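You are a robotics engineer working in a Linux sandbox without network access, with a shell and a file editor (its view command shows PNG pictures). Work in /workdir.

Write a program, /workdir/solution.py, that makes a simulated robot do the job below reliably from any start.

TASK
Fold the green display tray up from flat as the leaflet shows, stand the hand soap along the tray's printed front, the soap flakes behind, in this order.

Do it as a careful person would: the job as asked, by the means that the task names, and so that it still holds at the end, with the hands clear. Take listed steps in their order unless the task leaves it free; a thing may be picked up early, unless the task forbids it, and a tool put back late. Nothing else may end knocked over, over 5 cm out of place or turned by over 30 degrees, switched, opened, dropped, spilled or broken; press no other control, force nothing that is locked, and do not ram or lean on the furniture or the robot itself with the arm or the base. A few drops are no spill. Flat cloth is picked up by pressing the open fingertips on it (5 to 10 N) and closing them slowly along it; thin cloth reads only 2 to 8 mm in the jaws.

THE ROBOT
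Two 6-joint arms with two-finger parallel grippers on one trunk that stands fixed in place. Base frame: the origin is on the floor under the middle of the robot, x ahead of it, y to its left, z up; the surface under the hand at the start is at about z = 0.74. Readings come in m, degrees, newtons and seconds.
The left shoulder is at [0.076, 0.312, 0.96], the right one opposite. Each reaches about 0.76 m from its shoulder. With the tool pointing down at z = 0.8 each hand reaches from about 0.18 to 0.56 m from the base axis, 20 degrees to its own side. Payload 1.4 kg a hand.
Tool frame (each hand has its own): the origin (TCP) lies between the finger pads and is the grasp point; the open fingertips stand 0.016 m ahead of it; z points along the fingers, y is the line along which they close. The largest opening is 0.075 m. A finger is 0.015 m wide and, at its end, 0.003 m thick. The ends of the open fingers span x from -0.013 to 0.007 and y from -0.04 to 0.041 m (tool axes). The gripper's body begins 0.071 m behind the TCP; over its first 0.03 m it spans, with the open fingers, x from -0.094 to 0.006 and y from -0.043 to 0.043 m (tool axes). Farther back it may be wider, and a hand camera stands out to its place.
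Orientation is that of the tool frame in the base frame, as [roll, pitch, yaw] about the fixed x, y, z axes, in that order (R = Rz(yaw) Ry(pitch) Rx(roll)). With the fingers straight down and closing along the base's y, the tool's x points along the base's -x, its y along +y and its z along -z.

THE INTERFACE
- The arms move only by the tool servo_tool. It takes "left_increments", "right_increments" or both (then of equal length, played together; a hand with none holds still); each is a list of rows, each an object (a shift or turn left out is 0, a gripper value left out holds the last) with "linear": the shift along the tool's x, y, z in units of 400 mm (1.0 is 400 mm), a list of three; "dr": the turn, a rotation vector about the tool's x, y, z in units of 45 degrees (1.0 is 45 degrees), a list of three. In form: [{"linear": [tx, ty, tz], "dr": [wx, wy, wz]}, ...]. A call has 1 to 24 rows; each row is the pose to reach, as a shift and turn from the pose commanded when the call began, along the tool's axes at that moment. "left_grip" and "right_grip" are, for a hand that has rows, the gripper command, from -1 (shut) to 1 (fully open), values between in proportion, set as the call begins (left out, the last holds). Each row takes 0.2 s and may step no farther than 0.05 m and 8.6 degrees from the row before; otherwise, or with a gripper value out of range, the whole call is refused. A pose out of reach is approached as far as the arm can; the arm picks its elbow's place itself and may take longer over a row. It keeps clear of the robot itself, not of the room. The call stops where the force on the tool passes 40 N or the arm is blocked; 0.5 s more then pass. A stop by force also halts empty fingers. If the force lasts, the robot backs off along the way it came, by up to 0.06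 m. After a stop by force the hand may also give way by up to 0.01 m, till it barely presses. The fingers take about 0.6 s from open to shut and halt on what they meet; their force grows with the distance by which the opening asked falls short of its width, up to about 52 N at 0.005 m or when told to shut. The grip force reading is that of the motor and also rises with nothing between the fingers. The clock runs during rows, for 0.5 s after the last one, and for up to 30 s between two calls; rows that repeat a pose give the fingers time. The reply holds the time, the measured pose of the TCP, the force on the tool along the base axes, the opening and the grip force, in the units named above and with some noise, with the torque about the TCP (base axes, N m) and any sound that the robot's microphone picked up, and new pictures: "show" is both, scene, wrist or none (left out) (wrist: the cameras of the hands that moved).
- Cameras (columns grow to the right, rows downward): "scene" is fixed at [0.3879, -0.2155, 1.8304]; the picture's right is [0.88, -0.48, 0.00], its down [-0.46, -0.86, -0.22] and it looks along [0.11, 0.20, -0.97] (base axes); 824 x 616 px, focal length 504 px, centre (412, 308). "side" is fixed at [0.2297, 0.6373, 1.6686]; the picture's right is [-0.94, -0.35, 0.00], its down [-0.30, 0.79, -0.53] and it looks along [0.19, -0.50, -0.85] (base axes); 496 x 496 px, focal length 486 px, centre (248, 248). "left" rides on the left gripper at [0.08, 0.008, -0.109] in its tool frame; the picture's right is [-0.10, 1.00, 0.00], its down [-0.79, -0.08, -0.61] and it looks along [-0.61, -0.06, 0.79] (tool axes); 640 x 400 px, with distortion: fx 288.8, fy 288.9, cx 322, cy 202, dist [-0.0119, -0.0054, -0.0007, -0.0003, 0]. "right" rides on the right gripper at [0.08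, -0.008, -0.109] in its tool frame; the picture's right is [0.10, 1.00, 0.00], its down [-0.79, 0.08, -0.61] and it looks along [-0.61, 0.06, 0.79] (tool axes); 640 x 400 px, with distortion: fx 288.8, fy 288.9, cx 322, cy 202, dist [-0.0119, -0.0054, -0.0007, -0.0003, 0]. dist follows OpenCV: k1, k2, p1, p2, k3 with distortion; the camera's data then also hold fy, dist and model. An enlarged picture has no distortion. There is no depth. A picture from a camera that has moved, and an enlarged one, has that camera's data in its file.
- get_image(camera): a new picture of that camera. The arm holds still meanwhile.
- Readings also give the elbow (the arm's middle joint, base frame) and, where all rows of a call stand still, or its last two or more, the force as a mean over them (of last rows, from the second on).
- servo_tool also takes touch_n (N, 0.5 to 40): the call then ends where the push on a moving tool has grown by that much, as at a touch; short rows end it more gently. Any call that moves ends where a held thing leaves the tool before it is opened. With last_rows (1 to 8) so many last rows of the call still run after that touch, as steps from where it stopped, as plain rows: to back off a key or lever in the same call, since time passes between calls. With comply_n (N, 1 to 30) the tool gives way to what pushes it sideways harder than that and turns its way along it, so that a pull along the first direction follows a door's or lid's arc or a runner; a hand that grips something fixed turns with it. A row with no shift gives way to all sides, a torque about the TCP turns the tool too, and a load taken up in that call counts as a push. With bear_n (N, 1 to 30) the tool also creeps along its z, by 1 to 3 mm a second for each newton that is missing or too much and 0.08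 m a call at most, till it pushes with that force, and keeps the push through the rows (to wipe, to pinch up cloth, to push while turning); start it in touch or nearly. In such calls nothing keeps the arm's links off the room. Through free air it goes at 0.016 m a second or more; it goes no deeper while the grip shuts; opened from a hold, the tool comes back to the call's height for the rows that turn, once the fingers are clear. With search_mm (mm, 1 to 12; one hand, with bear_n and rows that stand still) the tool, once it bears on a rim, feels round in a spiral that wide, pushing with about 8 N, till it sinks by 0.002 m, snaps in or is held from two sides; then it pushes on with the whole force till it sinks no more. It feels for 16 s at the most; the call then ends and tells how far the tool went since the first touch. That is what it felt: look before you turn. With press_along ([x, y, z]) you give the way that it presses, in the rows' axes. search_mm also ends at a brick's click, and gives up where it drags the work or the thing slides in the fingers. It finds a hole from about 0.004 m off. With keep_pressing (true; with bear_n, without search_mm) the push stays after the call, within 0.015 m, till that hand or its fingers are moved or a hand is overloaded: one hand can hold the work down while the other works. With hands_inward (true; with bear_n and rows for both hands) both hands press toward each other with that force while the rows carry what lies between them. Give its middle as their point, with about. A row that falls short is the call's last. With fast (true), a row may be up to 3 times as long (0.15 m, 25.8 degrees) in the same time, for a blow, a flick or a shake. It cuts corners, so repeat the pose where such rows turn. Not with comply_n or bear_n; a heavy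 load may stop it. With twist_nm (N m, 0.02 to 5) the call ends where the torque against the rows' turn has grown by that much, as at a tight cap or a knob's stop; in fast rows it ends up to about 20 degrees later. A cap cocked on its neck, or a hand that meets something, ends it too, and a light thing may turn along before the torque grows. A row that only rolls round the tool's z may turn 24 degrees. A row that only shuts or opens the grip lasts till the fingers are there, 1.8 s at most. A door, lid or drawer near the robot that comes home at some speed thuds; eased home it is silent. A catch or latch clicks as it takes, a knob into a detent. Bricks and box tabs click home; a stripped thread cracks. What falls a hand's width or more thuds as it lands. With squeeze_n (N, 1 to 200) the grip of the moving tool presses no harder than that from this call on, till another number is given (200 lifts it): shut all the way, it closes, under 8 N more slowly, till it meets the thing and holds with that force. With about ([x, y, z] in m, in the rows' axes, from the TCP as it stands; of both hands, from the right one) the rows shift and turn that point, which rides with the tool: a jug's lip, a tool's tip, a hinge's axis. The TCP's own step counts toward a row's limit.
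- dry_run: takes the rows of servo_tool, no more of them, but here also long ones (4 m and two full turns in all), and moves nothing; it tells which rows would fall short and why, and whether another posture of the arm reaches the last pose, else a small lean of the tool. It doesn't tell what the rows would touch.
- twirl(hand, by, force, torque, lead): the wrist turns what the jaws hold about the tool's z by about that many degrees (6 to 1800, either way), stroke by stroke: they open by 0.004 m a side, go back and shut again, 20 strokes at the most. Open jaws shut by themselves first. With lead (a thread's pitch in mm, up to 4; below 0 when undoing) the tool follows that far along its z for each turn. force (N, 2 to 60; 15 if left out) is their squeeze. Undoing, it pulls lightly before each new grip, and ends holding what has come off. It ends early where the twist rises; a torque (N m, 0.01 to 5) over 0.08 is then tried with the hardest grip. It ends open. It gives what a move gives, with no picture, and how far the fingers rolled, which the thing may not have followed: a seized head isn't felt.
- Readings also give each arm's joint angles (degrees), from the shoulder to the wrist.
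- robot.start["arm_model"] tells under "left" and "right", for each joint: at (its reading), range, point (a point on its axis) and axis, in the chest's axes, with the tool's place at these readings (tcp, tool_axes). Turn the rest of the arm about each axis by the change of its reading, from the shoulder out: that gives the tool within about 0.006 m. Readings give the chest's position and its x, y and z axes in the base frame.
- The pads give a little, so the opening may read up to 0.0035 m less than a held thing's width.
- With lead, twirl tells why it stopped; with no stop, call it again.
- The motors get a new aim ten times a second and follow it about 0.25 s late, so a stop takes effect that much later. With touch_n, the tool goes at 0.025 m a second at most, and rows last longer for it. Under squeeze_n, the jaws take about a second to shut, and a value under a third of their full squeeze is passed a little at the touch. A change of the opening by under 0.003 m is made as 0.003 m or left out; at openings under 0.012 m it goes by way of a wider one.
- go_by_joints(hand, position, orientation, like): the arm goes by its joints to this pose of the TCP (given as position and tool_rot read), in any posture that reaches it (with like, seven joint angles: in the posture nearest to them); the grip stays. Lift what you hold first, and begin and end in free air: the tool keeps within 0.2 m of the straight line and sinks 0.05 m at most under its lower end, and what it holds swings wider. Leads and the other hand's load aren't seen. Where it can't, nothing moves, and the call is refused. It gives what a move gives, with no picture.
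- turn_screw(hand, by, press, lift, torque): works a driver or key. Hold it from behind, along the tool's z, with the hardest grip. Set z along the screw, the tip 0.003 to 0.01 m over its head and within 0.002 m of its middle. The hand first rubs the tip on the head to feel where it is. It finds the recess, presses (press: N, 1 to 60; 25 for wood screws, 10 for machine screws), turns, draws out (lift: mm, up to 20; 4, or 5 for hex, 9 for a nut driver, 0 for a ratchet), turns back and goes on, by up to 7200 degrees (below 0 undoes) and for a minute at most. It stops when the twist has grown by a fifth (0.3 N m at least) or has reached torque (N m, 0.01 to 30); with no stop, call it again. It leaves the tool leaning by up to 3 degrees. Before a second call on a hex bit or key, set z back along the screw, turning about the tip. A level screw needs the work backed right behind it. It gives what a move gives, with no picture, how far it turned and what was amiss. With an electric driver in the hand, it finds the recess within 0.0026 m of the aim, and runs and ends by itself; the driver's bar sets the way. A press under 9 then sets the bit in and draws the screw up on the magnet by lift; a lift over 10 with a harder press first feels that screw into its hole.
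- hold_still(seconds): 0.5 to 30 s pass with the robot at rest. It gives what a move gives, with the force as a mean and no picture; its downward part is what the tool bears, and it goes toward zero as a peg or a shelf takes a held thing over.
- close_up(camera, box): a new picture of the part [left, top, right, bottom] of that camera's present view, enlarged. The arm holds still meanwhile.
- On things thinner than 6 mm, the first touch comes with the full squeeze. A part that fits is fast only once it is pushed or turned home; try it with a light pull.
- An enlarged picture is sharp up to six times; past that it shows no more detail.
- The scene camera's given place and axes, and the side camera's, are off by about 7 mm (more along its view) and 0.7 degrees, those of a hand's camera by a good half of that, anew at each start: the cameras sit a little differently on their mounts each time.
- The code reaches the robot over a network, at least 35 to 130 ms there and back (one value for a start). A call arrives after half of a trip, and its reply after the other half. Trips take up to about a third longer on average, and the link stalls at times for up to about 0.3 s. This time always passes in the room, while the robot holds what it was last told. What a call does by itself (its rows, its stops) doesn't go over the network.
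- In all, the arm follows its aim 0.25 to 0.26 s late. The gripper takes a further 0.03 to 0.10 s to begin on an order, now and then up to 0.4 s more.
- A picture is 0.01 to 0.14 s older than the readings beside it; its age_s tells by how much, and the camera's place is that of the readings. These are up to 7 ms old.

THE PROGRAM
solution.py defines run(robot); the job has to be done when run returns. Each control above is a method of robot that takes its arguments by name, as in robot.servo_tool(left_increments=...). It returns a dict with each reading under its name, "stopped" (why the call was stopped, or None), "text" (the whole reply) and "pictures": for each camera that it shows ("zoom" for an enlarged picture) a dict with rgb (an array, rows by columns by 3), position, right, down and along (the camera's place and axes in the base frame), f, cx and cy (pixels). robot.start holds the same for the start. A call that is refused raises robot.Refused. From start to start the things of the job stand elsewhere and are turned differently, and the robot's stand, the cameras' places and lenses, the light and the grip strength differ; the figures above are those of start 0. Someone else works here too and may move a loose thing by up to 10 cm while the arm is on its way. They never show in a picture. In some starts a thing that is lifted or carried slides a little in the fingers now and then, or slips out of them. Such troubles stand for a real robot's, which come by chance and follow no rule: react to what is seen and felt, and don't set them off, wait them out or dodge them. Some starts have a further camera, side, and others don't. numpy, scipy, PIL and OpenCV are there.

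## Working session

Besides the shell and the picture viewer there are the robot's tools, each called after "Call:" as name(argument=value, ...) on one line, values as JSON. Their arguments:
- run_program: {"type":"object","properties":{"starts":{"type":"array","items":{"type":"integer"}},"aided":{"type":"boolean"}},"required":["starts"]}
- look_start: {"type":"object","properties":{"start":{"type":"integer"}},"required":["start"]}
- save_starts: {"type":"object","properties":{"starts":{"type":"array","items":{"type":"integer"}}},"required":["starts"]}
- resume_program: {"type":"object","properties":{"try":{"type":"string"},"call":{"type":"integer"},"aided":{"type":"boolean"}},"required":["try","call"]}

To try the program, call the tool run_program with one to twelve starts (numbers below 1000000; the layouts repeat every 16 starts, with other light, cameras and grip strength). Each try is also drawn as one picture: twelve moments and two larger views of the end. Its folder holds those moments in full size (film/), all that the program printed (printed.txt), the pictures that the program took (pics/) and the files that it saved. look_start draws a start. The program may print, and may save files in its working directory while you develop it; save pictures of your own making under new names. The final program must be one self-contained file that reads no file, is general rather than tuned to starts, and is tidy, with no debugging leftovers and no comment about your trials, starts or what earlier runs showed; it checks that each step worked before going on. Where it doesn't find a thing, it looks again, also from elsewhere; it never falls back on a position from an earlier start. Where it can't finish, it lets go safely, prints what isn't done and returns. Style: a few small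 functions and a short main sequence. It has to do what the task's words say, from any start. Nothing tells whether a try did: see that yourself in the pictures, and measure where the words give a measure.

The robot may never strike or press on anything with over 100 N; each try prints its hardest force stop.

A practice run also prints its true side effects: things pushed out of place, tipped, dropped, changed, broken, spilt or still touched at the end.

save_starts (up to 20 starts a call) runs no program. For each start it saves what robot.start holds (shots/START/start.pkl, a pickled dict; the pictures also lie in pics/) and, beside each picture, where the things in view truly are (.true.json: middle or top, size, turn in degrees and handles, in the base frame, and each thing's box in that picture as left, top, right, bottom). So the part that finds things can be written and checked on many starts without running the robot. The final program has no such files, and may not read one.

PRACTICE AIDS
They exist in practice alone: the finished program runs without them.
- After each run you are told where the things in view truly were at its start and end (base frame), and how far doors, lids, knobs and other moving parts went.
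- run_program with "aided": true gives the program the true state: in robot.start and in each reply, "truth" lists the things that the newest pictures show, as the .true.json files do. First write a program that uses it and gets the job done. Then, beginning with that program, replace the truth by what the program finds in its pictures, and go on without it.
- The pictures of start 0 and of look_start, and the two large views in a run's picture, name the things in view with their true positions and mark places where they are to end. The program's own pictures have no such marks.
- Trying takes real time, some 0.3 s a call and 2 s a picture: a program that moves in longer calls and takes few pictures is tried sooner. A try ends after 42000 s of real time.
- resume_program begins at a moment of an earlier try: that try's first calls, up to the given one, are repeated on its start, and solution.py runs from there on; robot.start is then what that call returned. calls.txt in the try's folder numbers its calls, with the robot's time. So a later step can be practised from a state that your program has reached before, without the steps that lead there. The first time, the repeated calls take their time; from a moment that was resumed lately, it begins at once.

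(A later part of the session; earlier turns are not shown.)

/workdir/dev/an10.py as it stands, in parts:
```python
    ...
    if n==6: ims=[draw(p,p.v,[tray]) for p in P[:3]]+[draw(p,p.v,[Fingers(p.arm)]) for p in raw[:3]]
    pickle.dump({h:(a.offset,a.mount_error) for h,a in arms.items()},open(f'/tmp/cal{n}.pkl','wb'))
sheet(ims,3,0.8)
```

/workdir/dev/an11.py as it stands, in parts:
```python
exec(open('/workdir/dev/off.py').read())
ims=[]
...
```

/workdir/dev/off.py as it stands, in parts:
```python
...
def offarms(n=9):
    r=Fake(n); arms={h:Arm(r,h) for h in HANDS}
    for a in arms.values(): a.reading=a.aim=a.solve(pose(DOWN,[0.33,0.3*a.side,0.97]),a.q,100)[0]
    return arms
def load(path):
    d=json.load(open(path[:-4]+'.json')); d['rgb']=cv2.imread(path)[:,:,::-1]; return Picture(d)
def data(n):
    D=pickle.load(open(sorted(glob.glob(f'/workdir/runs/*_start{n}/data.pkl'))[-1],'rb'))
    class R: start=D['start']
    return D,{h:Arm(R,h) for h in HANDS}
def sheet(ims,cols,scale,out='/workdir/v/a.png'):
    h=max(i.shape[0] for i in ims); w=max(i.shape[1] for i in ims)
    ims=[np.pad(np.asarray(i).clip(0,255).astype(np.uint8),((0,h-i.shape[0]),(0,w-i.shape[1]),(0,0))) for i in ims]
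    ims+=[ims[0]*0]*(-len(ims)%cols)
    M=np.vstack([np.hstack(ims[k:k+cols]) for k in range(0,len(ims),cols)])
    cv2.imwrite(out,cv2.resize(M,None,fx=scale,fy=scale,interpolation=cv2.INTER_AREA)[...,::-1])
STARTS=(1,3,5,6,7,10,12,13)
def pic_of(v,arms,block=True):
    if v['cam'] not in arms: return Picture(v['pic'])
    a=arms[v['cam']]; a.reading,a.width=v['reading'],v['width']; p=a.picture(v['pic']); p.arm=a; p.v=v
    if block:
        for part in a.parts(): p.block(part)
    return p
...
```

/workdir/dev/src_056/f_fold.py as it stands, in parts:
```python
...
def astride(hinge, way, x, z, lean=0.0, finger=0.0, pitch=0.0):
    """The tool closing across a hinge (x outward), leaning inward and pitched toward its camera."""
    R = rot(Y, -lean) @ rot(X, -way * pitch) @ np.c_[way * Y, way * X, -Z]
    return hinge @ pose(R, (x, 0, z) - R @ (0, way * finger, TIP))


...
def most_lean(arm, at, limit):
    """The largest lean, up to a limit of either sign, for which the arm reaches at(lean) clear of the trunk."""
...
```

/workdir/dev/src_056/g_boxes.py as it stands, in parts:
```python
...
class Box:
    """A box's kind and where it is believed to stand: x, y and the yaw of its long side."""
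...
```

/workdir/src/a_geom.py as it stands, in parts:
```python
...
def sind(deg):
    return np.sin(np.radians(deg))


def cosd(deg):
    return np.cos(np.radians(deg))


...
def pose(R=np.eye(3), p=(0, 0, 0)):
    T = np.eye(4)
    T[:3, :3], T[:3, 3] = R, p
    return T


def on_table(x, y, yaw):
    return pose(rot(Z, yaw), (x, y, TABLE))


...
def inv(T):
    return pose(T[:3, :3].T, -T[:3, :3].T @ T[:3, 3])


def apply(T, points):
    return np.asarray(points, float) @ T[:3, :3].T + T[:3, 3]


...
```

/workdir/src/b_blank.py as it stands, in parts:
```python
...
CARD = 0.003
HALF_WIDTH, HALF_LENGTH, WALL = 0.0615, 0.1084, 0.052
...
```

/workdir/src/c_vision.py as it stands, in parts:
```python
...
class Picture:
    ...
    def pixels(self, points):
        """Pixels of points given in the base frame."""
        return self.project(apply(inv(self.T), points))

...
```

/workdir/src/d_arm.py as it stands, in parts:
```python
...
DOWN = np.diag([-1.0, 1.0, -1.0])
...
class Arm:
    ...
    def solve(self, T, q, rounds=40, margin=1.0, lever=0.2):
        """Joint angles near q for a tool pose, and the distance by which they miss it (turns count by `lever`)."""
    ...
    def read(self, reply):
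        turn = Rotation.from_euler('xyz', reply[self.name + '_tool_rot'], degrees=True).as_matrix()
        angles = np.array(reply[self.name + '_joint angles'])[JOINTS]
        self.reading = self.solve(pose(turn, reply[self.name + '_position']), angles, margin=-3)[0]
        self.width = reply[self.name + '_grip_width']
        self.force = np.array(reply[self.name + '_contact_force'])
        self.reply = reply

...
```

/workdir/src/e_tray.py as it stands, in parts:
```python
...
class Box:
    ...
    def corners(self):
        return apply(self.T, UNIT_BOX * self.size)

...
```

View /workdir/v/a.png

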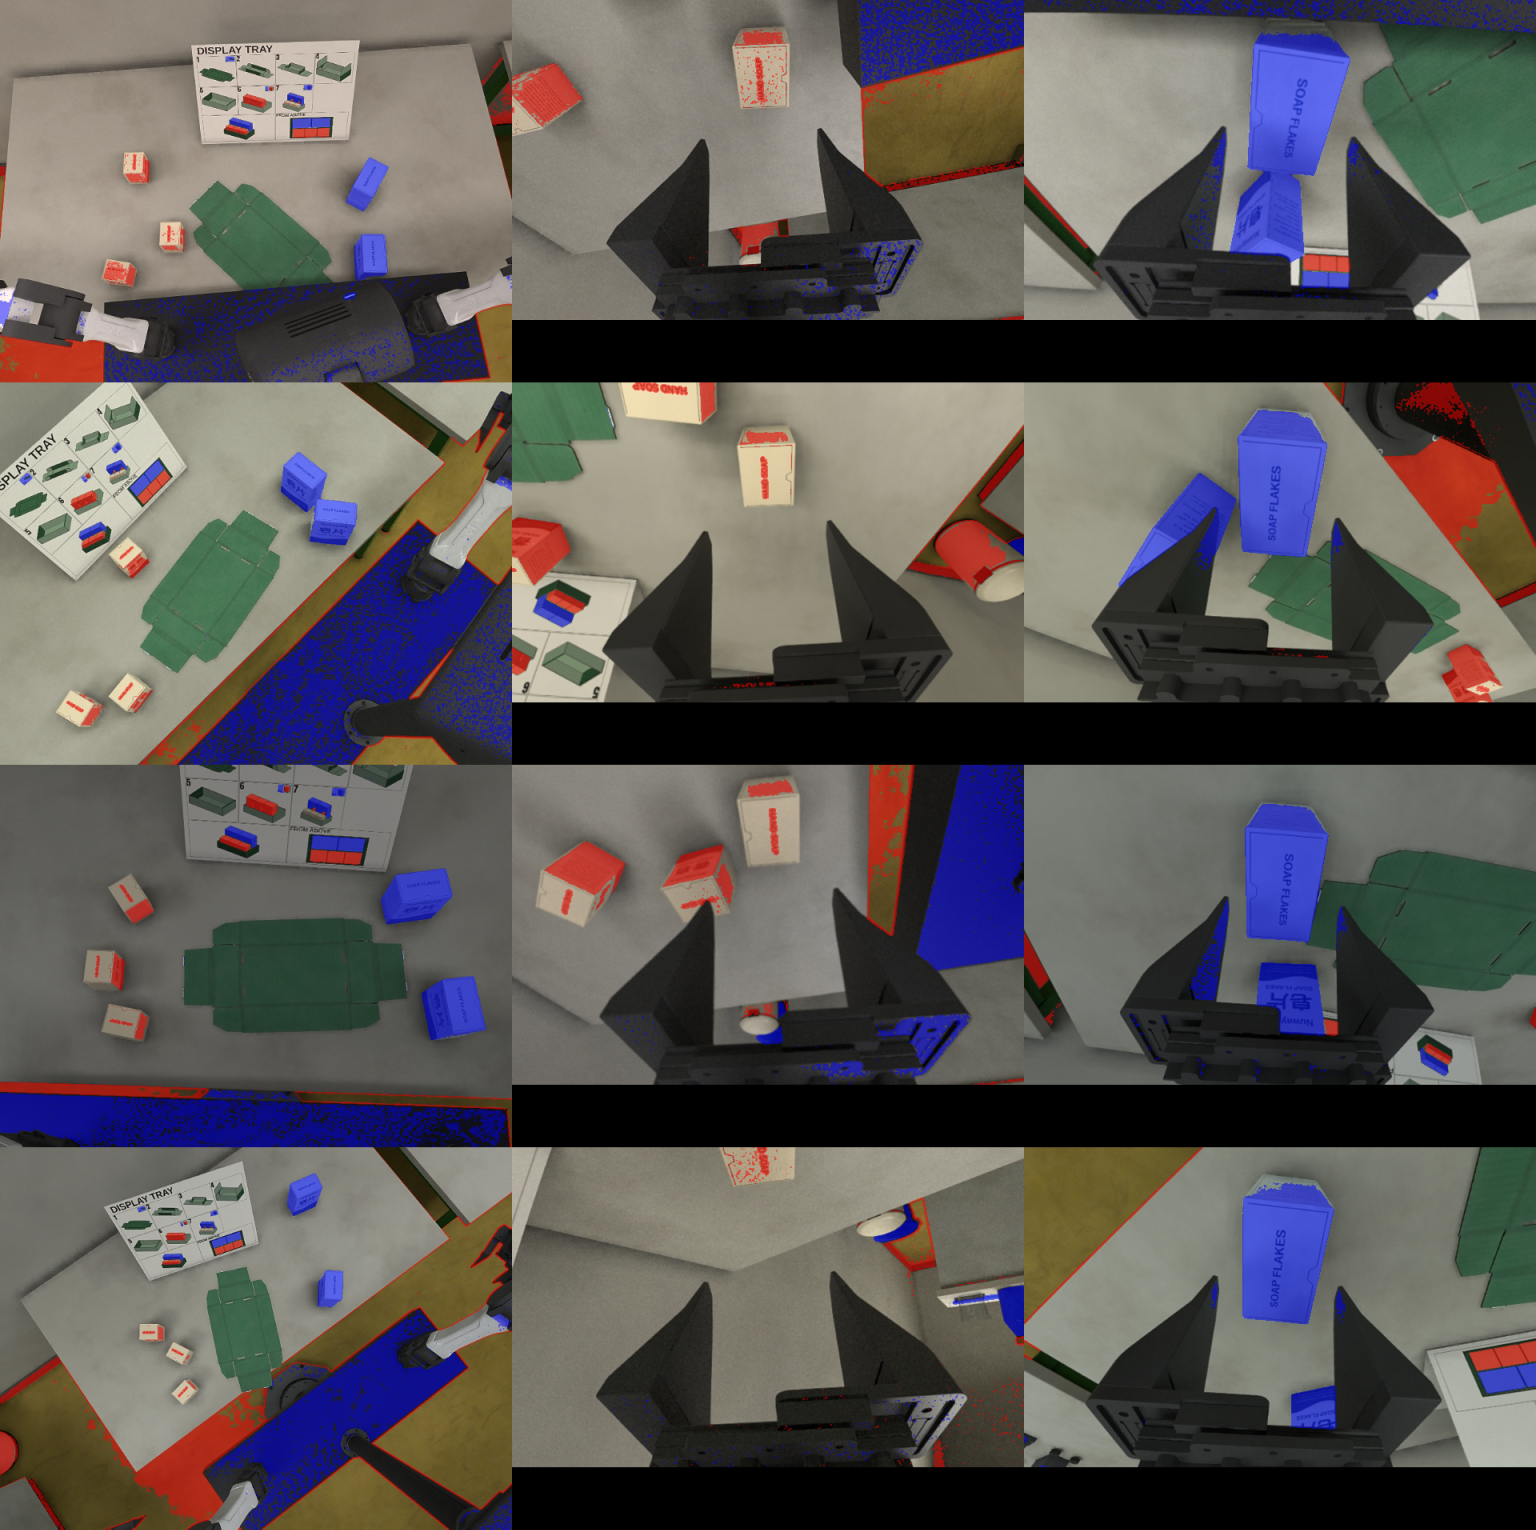

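```bash
cd /workdir && cat > dev/an12.py <<'E'
exec(open('/workdir/dev/off.py').read())
import matplotlib; matplotlib.use('Agg'); import matplotlib.pyplot as plt
def bal(rgb):
    rgb=np.asarray(rgb,np.float32); few=rgb[::4,::4].reshape(-1,3)
    grey=few[(np.ptp(few,axis=1)<0.22*few.max(1))&(few.max(1)>60)]; n=np.median(grey,0)
    return cv2.GaussianBlur(rgb/n,(0,0),0.7)
S={k:[] for k in ('soap top','soap side','flakes top','flakes side','other')}
rng=np.random.default_rng(0)
for n in STARTS:
    D,arms=data(n); V=D['views']; cal=pickle.load(open(f'/tmp/cal{n}.pkl','rb'))
    for h,a in arms.items(): a.offset,a.mount_error=cal[h]
    sv=[v for v in V if v['cam']=='scene'][0]
    B=[Box('soap' if 'hand' in x['name'] else 'flakes',[*x['centre'][:2],x['yaw']]) for x in sv['truth'] if x['name'].endswith('box')]
    for v in V:
        if v['tag'] not in ('scene','over','near'): continue
        p=pic_of(v,arms); im=bal(v['pic']['rgb']); allm=np.zeros(im.shape[:2],np.uint8)
        for b in B:
            c=b.corners()
            if (apply(inv(p.T),c)[:,2]<0.03).any(): continue
            px=p.pixels(c); m=np.zeros(im.shape[:2],np.uint8); t=m.copy()
            cv2.fillConvexPoly(m,cv2.convexHull(px.astype(np.int32)),1); cv2.fillConvexPoly(t,cv2.convexHull(px[1::2].astype(np.int32)),1); allm|=m
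            if v['tag']!='scene' and np.abs(v['box']-b.place).max()>1e-3: continue
            k=np.ones((13,13) if v['tag']=='scene' else (25,25),np.uint8)
            for nm,mm in (('top',cv2.erode(t,k)),('side',cv2.erode(m,k)&~cv2.dilate(t,k))):
                q=im[(mm>0)&(p.blocked==0)]
                if len(q): S[b.kind+' '+nm].append(q[rng.integers(0,len(q),min(150,len(q)))])
        q=im[(cv2.dilate(allm,np.ones((31,31)))==0)&(p.blocked==0)]; S['other'].append(q[rng.integers(0,len(q),600)])
fig,ax=plt.subplots(1,2,figsize=(18,9))
for k,c in (('other','k'),('soap top','r'),('soap side','orange'),('flakes top','b'),('flakes side','c')):
    q=np.vstack(S[k]); r,g,b=q.T; s=r+g+b+0.25
    ax[0].scatter((r-b)/s,(2*g-r-b)/s,s=1,c=c,label=k); ax[1].scatter((r-b)/s,(r+g+b)/3,s=1,c=c)
ax[0].set_xlim(-.3,.35); ax[0].set_ylim(-.15,.3); ax[1].set_xlim(-.3,.35); ax[0].grid(); ax[1].grid(); ax[0].legend(); plt.tight_layout(); plt.savefig('v/a.png',dpi=85)
E
python3 dev/an12.py
```

```text
Traceback (most recent call last):
  File "/workdir/dev/an12.py", line 2, in <module>
    import matplotlib; matplotlib.use('Agg'); import matplotlib.pyplot as plt
    ^^^^^^^^^^^^^^^^^
ModuleNotFoundError: No module named 'matplotlib'
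```

View /workdir/v/a.png

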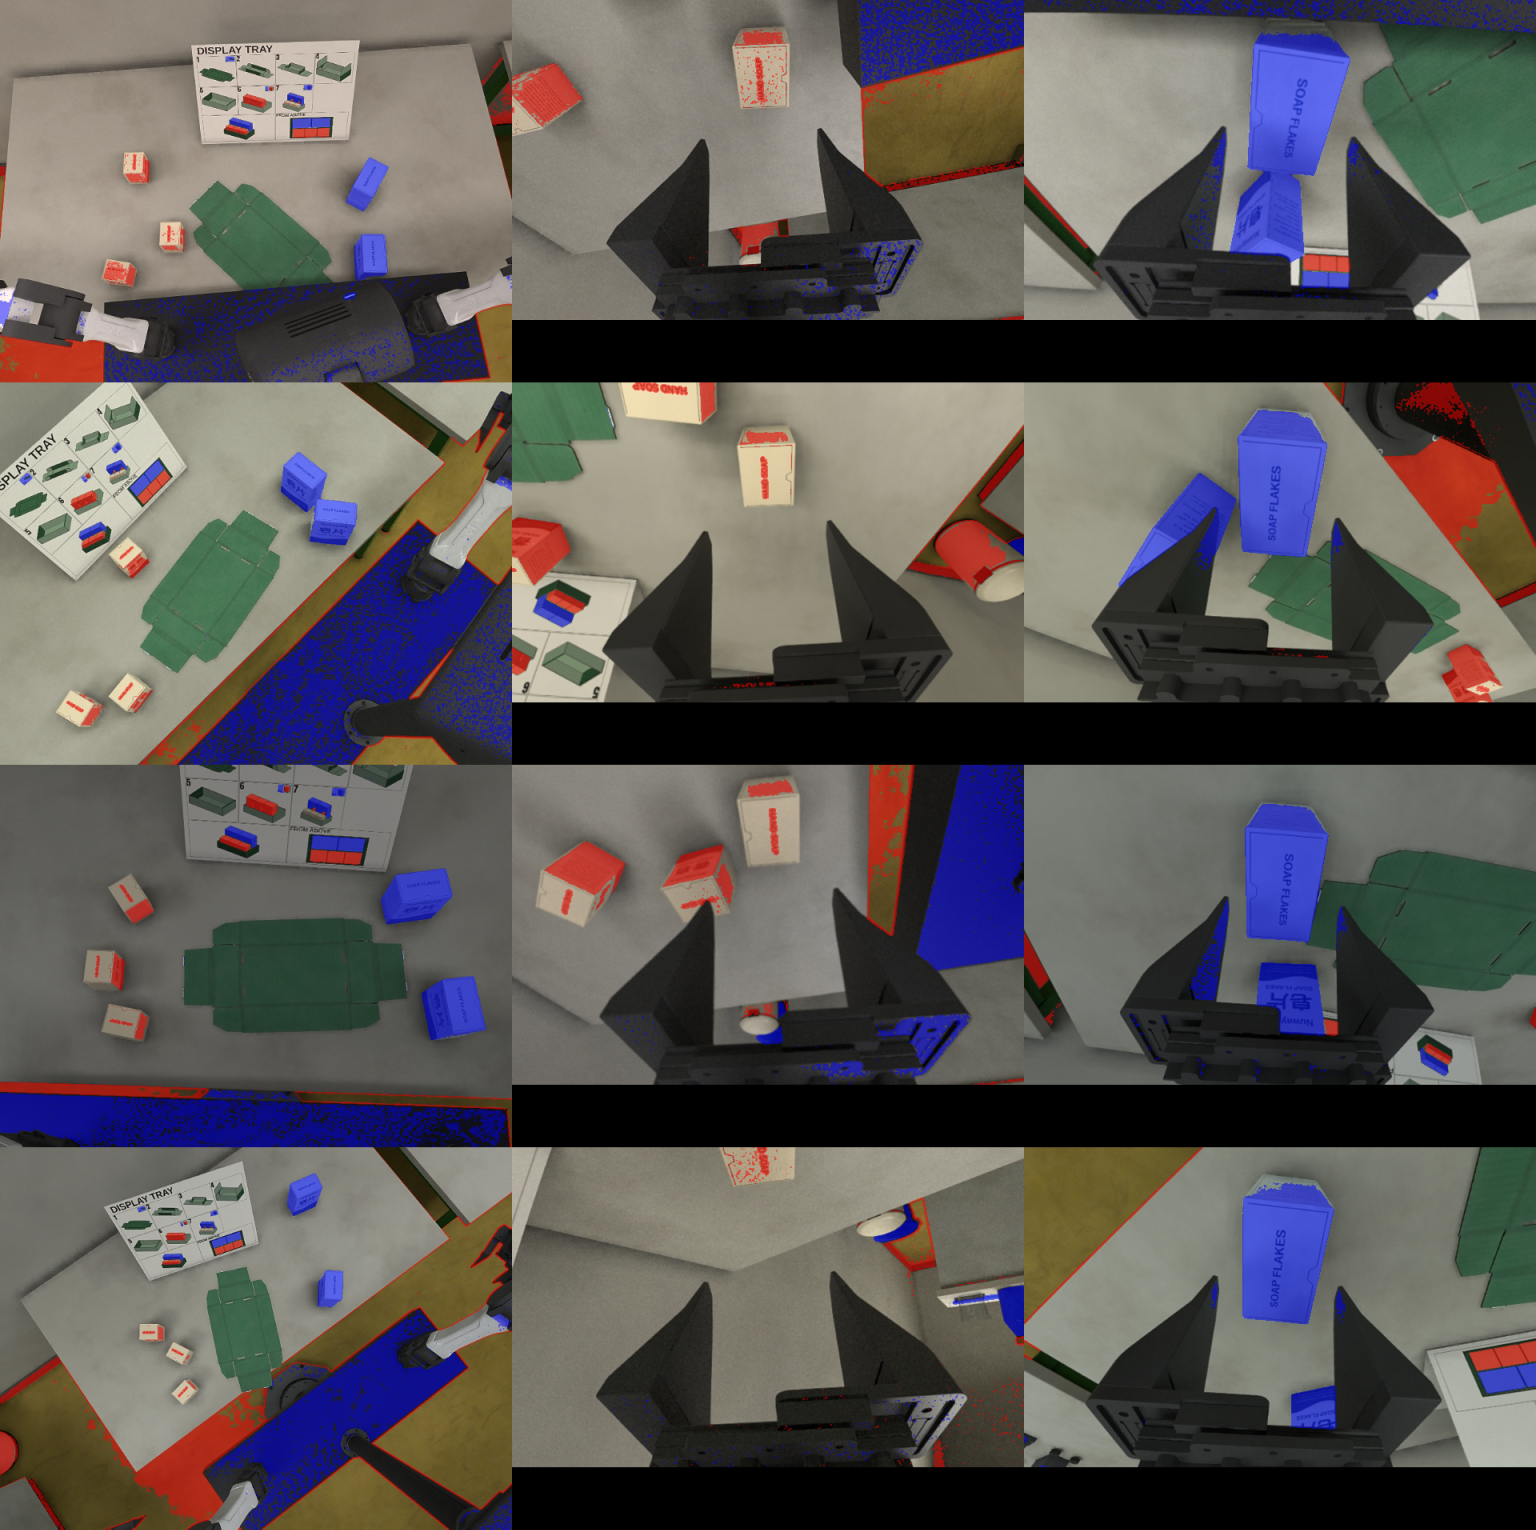

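```bash
cd /workdir && cat >> dev/off.py <<'E'
def scatter(series,xl,yl,size=(700,600),grid=(0.05,0.05)):
    im=np.full((size[1],size[0],3),255,np.uint8)
    fx=lambda x:((np.asarray(x)-xl[0])/(xl[1]-xl[0])*size[0]).astype(int); fy=lambda y:((yl[1]-np.asarray(y))/(yl[1]-yl[0])*size[1]).astype(int)
    for x in np.arange(np.ceil(xl[0]/grid[0])*grid[0],xl[1],grid[0]): cv2.line(im,(int(fx(x)),0),(int(fx(x)),size[1]),(210,210,210)); cv2.putText(im,'%.3g'%round(x,6),(int(fx(x)),size[1]-4),0,0.4,(0,0,0))
    for y in np.arange(np.ceil(yl[0]/grid[1])*grid[1],yl[1],grid[1]): cv2.line(im,(0,int(fy(y))),(size[0],int(fy(y))),(210,210,210)); cv2.putText(im,'%.3g'%round(y,6),(0,int(fy(y))),0,0.4,(0,0,0))
    for x,y,c in series:
        u,v=fx(x),fy(y); ok=(u>=0)&(u<size[0])&(v>=0)&(v<size[1]); im[v[ok],u[ok]]=c
    return im
E
sed -i '/matplotlib/d; /^fig,ax/,$d' dev/an12.py; cat >> dev/an12.py <<'E'
A,B=[],[]
for k,c in (('other',(0,0,0)),('soap top',(255,0,0)),('soap side',(255,160,0)),('flakes top',(0,0,255)),('flakes side',(0,200,200))):
    q=np.vstack(S[k]); r,g,b=q.T; s=r+g+b+0.25
    A.append(((r-b)/s,(2*g-r-b)/s,c)); B.append(((r-b)/s,(r+g+b)/3,c))
sheet([scatter(A,(-.25,.3),(-.1,.25)),scatter(B,(-.25,.3),(0,2),grid=(.05,.25))],2,1)
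E
python3 dev/an12.py
```

```text
(no output)
```

View /workdir/v/a.png

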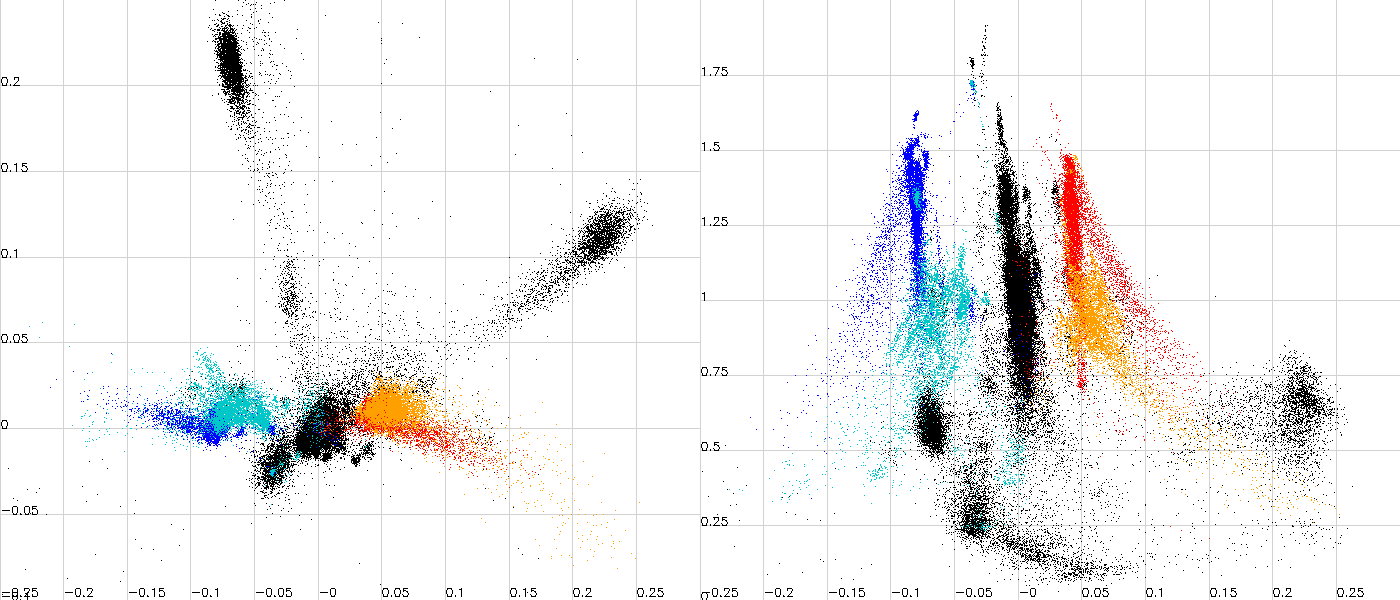

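```bash
cd /workdir && cat > dev/an13.py <<'E'
exec(open('/workdir/dev/off.py').read())
arms=offarms(); a=arms['right']; c=-1
def leans(place,u=0.06):
    r=[]
    for s in (-1,1):
        way=c*s; H=on_table(*place)@pose(np.c_[s*X,s*Y,Z],(s*HALF_WIDTH,u*c,CARD))
        a.reading=a.solve(astride(H,way,0,0.03),a.solve(pose(DOWN,[0.33,-0.25,0.9]),a.q,100)[0],100)[0]
        ok=a.solve(astride(H,way,-0.016,0,-2,-0.0375),a.q,100,margin=3)[1]<1e-3
        r+=[ok*1,most_lean(a,lambda l: astride(H,way,-0.016,0,l,-0.03),45),most_lean(a,lambda l: astride(H,way,0.065,0.03,l,0.025),-20),most_lean(a,lambda l: astride(H,way,-0.034*sind(l),0.034*cosd(l),l),55)]
    return np.array(r).round(0)
for x in (0.37,0.40,0.42,0.44):
    for y,yaw in ((0,-28),(-0.05,-28),(-0.1,-28),(0,-15),(-0.05,-15),(-0.1,-15),(0,-40)):
        print(x,y,yaw,'near hinge x %.3f'%(x-0.0615*cosd(yaw)+0.06*sind(yaw)),leans((x,y,yaw)))
E
python3 dev/an13.py
```

```text
0.37 0 -28 near hinge x 0.288 [  1.  45. -18.  50.   1.  45. -20.  55.]
0.37 -0.05 -28 near hinge x 0.288 [  1.  45. -18.  50.   1.  45. -20.  55.]
0.37 -0.1 -28 near hinge x 0.288 [  1.  45. -18.  50.   1.  45. -20.  55.]
0.37 0 -15 near hinge x 0.295 [  1.  45. -18.  38.   1.  45. -14.  55.]
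0.37 -0.05 -15 near hinge x 0.295 [  1.  45. -18.  38.   1.  45. -18.  55.]
0.37 -0.1 -15 near hinge x 0.295 [  1.  45. -18.  44.   1.  45. -20.  55.]
0.37 0 -40 near hinge x 0.284 [  1.  45. -20.  55.   1.  45. -20.  55.]
0.4 0 -28 near hinge x 0.318 [  1.  45. -20.  38.   1.  45. -14.  55.]
0.4 -0.05 -28 near hinge x 0.318 [  1.  45. -20.  44.   1.  45. -18.  55.]
0.4 -0.1 -28 near hinge x 0.318 [  1.  45. -20.  44.   1.  45. -20.  55.]
0.4 0 -15 near hinge x 0.325 [  1.  36. -20.  33.   1.  45.  -6.  55.]
0.4 -0.05 -15 near hinge x 0.325 [  1.  40. -20.  33.   1.  45. -12.  55.]
0.4 -0.1 -15 near hinge x 0.325 [  1.  40. -20.  38.   1.  45. -14.  55.]
0.4 0 -40 near hinge x 0.314 [  1.  45. -20.  55.   1.  45. -20.  55.]
0.42 0 -28 near hinge x 0.338 [  1.  40. -20.  38.   1.  45. -10.  55.]
0.42 -0.05 -28 near hinge x 0.338 [  1.  45. -20.  38.   1.  45. -14.  55.]
0.42 -0.1 -28 near hinge x 0.338 [  1.  45. -20.  38.   1.  45. -16.  55.]
0.42 0 -15 near hinge x 0.345 [  1.  36. -20.  28.   1.  45.  -2.  55.]
0.42 -0.05 -15 near hinge x 0.345 [  1.  36. -20.  33.   1.  45.  -8.  55.]
0.42 -0.1 -15 near hinge x 0.345 [  1.  40. -20.  33.   1.  45. -10.  55.]
0.42 0 -40 near hinge x 0.334 [  1.  45. -20.  50.   1.  45. -20.  55.]
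0.44 0 -28 near hinge x 0.358 [  1.  36. -20.  33.   1.  45.  -4.  55.]
0.44 -0.05 -28 near hinge x 0.358 [  1.  40. -20.  33.   1.  45. -10.  55.]
0.44 -0.1 -28 near hinge x 0.358 [  1.  40. -20.  38.   1.  45. -12.  55.]
0.44 0 -15 near hinge x 0.365 [  1.  32. -20.  22.   1.  45.   0.  55.]
0.44 -0.05 -15 near hinge x 0.365 [  1.  32. -20.  28.   1.  45.  -4.  55.]
0.44 -0.1 -15 near hinge x 0.365 [  1.  36. -20.  33.   1.  45.  -6.  55.]
0.44 0 -40 near hinge x 0.354 [  1.  45. -20.  44.   1.  45. -14.  55.]
```

```bash
cd /workdir && sed -i '/^for x in/,$d' dev/an13.py && cat >> dev/an13.py <<'E'
for x in (0.37,0.40,0.42,0.44):
    for y,yaw in ((0,-35),(-0.04,-40),(0,-45),(-0.04,-45),(0,-50),(-0.04,-50),(-0.04,-57)):
        print(x,y,yaw,'near hinge x %.3f'%(x-0.0615*cosd(yaw)+0.06*sind(yaw)),leans((x,y,yaw)))
E
python3 dev/an13.py; python3 - <<'E'
import pickle
s=pickle.load(open('/workdir/shots/9/start.pkl','rb')); print(s.keys()); print(s['arm_model']['right'])
E
```

```text
0.37 0 -35 near hinge x 0.285 [  1.  45. -18.  55.   1.  45. -20.  55.]
0.37 -0.04 -40 near hinge x 0.284 [  1.  45. -20.  55.   1.  45. -20.  55.]
0.37 0 -45 near hinge x 0.284 [  1.  45. -20.  55.   1.  45. -20.  55.]
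0.37 -0.04 -45 near hinge x 0.284 [  1.  45. -20.  55.   1.  45. -20.  55.]
0.37 0 -50 near hinge x 0.285 [  1.  45. -20.  55.   1.  45. -20.  55.]
0.37 -0.04 -50 near hinge x 0.285 [  1.  45. -20.  55.   1.  45. -20.  55.]
0.37 -0.04 -57 near hinge x 0.286 [  1.  45. -20.  55.   1.  45. -20.  55.]
0.4 0 -35 near hinge x 0.315 [  1.  45. -20.  50.   1.  45. -20.  55.]
0.4 -0.04 -40 near hinge x 0.314 [  1.  45. -20.  55.   1.  45. -20.  55.]
0.4 0 -45 near hinge x 0.314 [  1.  45. -20.  55.   1.  45. -20.  55.]
0.4 -0.04 -45 near hinge x 0.314 [  1.  45. -20.  55.   1.  45. -20.  55.]
0.4 0 -50 near hinge x 0.315 [  1.  45. -20.  55.   1.  45. -20.  55.]
0.4 -0.04 -50 near hinge x 0.315 [  1.  45. -20.  55.   1.  45. -20.  55.]
0.4 -0.04 -57 near hinge x 0.316 [  1.  45. -20.  55.   1.  45. -20.  55.]
0.42 0 -35 near hinge x 0.335 [  1.  45. -20.  44.   1.  45. -16.  55.]
0.42 -0.04 -40 near hinge x 0.334 [  1.  45. -20.  50.   1.  45. -20.  55.]
0.42 0 -45 near hinge x 0.334 [  1.  45. -20.  55.   1.  45. -20.  55.]
0.42 -0.04 -45 near hinge x 0.334 [  1.  45. -20.  55.   1.  45. -20.  55.]
0.42 0 -50 near hinge x 0.335 [  1.  45. -20.  55.   1.  45. -20.  55.]
0.42 -0.04 -50 near hinge x 0.335 [  1.  45. -20.  55.   1.  45. -20.  55.]
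0.42 -0.04 -57 near hinge x 0.336 [  1.  45. -20.  55.   1.  45. -20.  55.]
0.44 0 -35 near hinge x 0.355 [  1.  45. -20.  38.   1.  45.  -8.  55.]
0.44 -0.04 -40 near hinge x 0.354 [  1.  45. -20.  44.   1.  45. -18.  55.]
0.44 0 -45 near hinge x 0.354 [  1.  45. -20.  50.   1.  45. -20.  55.]
0.44 -0.04 -45 near hinge x 0.354 [  1.  45. -20.  50.   1.  45. -20.  55.]
0.44 0 -50 near hinge x 0.355 [  1.  45. -20.  55.   1.  45. -20.  55.]
0.44 -0.04 -50 near hinge x 0.355 [  1.  45. -20.  55.   1.  45. -20.  55.]
0.44 -0.04 -57 near hinge x 0.356 [  1.  45. -20.  55.   1.  45. -20.  55.]
dict_keys(['stopped', 'text', 'time_s', 'left_position', 'left_tool_rot', 'left_contact_force', 'left_torque', 'left_grip_width', 'left_gripper_force', 'left_joint angles', 'left_elbow', 'right_position', 'right_tool_rot', 'right_contact_force', 'right_torque', 'right_grip_width', 'right_gripper_force', 'right_joint angles', 'right_elbow', 'chest position', 'chest axes', 'pictures', 'arm_model'])
{'at': [-27.72, 5.62, 0.0, 99.07, 75.99, 90.52, -27.02], 'range': [[-148.0, 173.0], [-88.0, 118.0], [0.0, 0.0], [2.0, 175.0], [-88.0, 88.0], [2.0, 178.0], [-118.0, 118.0]], 'point': [[0.06, -0.3, -0.0409], [0.0777, -0.3093, 0.0], [0.0777, -0.3093, 0.0], [0.1006, -0.3213, 0.2627], [0.3239, -0.4386, 0.2586], [0.3581, -0.4566, 0.1842], [0.3226, -0.4383, 0.1493]], 'axis': [[0.0, 0.0, 1.0], [0.4652, 0.8852, 0.0], [0.0, 0.0, 0.0], [0.4652, 0.8852, 0.0], [0.4652, 0.8852, 0.0], [-0.8852, 0.4651, 0.0119], [-0.0148, -0.0024, -0.9999]], 'slides': [False, False, False, False, False, False, False], 'tcp': [0.2766, -0.4381, 0.019], 'tool_axes': [[-0.9998, 0.0122, 0.0148], [0.0122, 0.9999, -0.0026], [-0.0148, -0.0024, -0.9999]]}
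```

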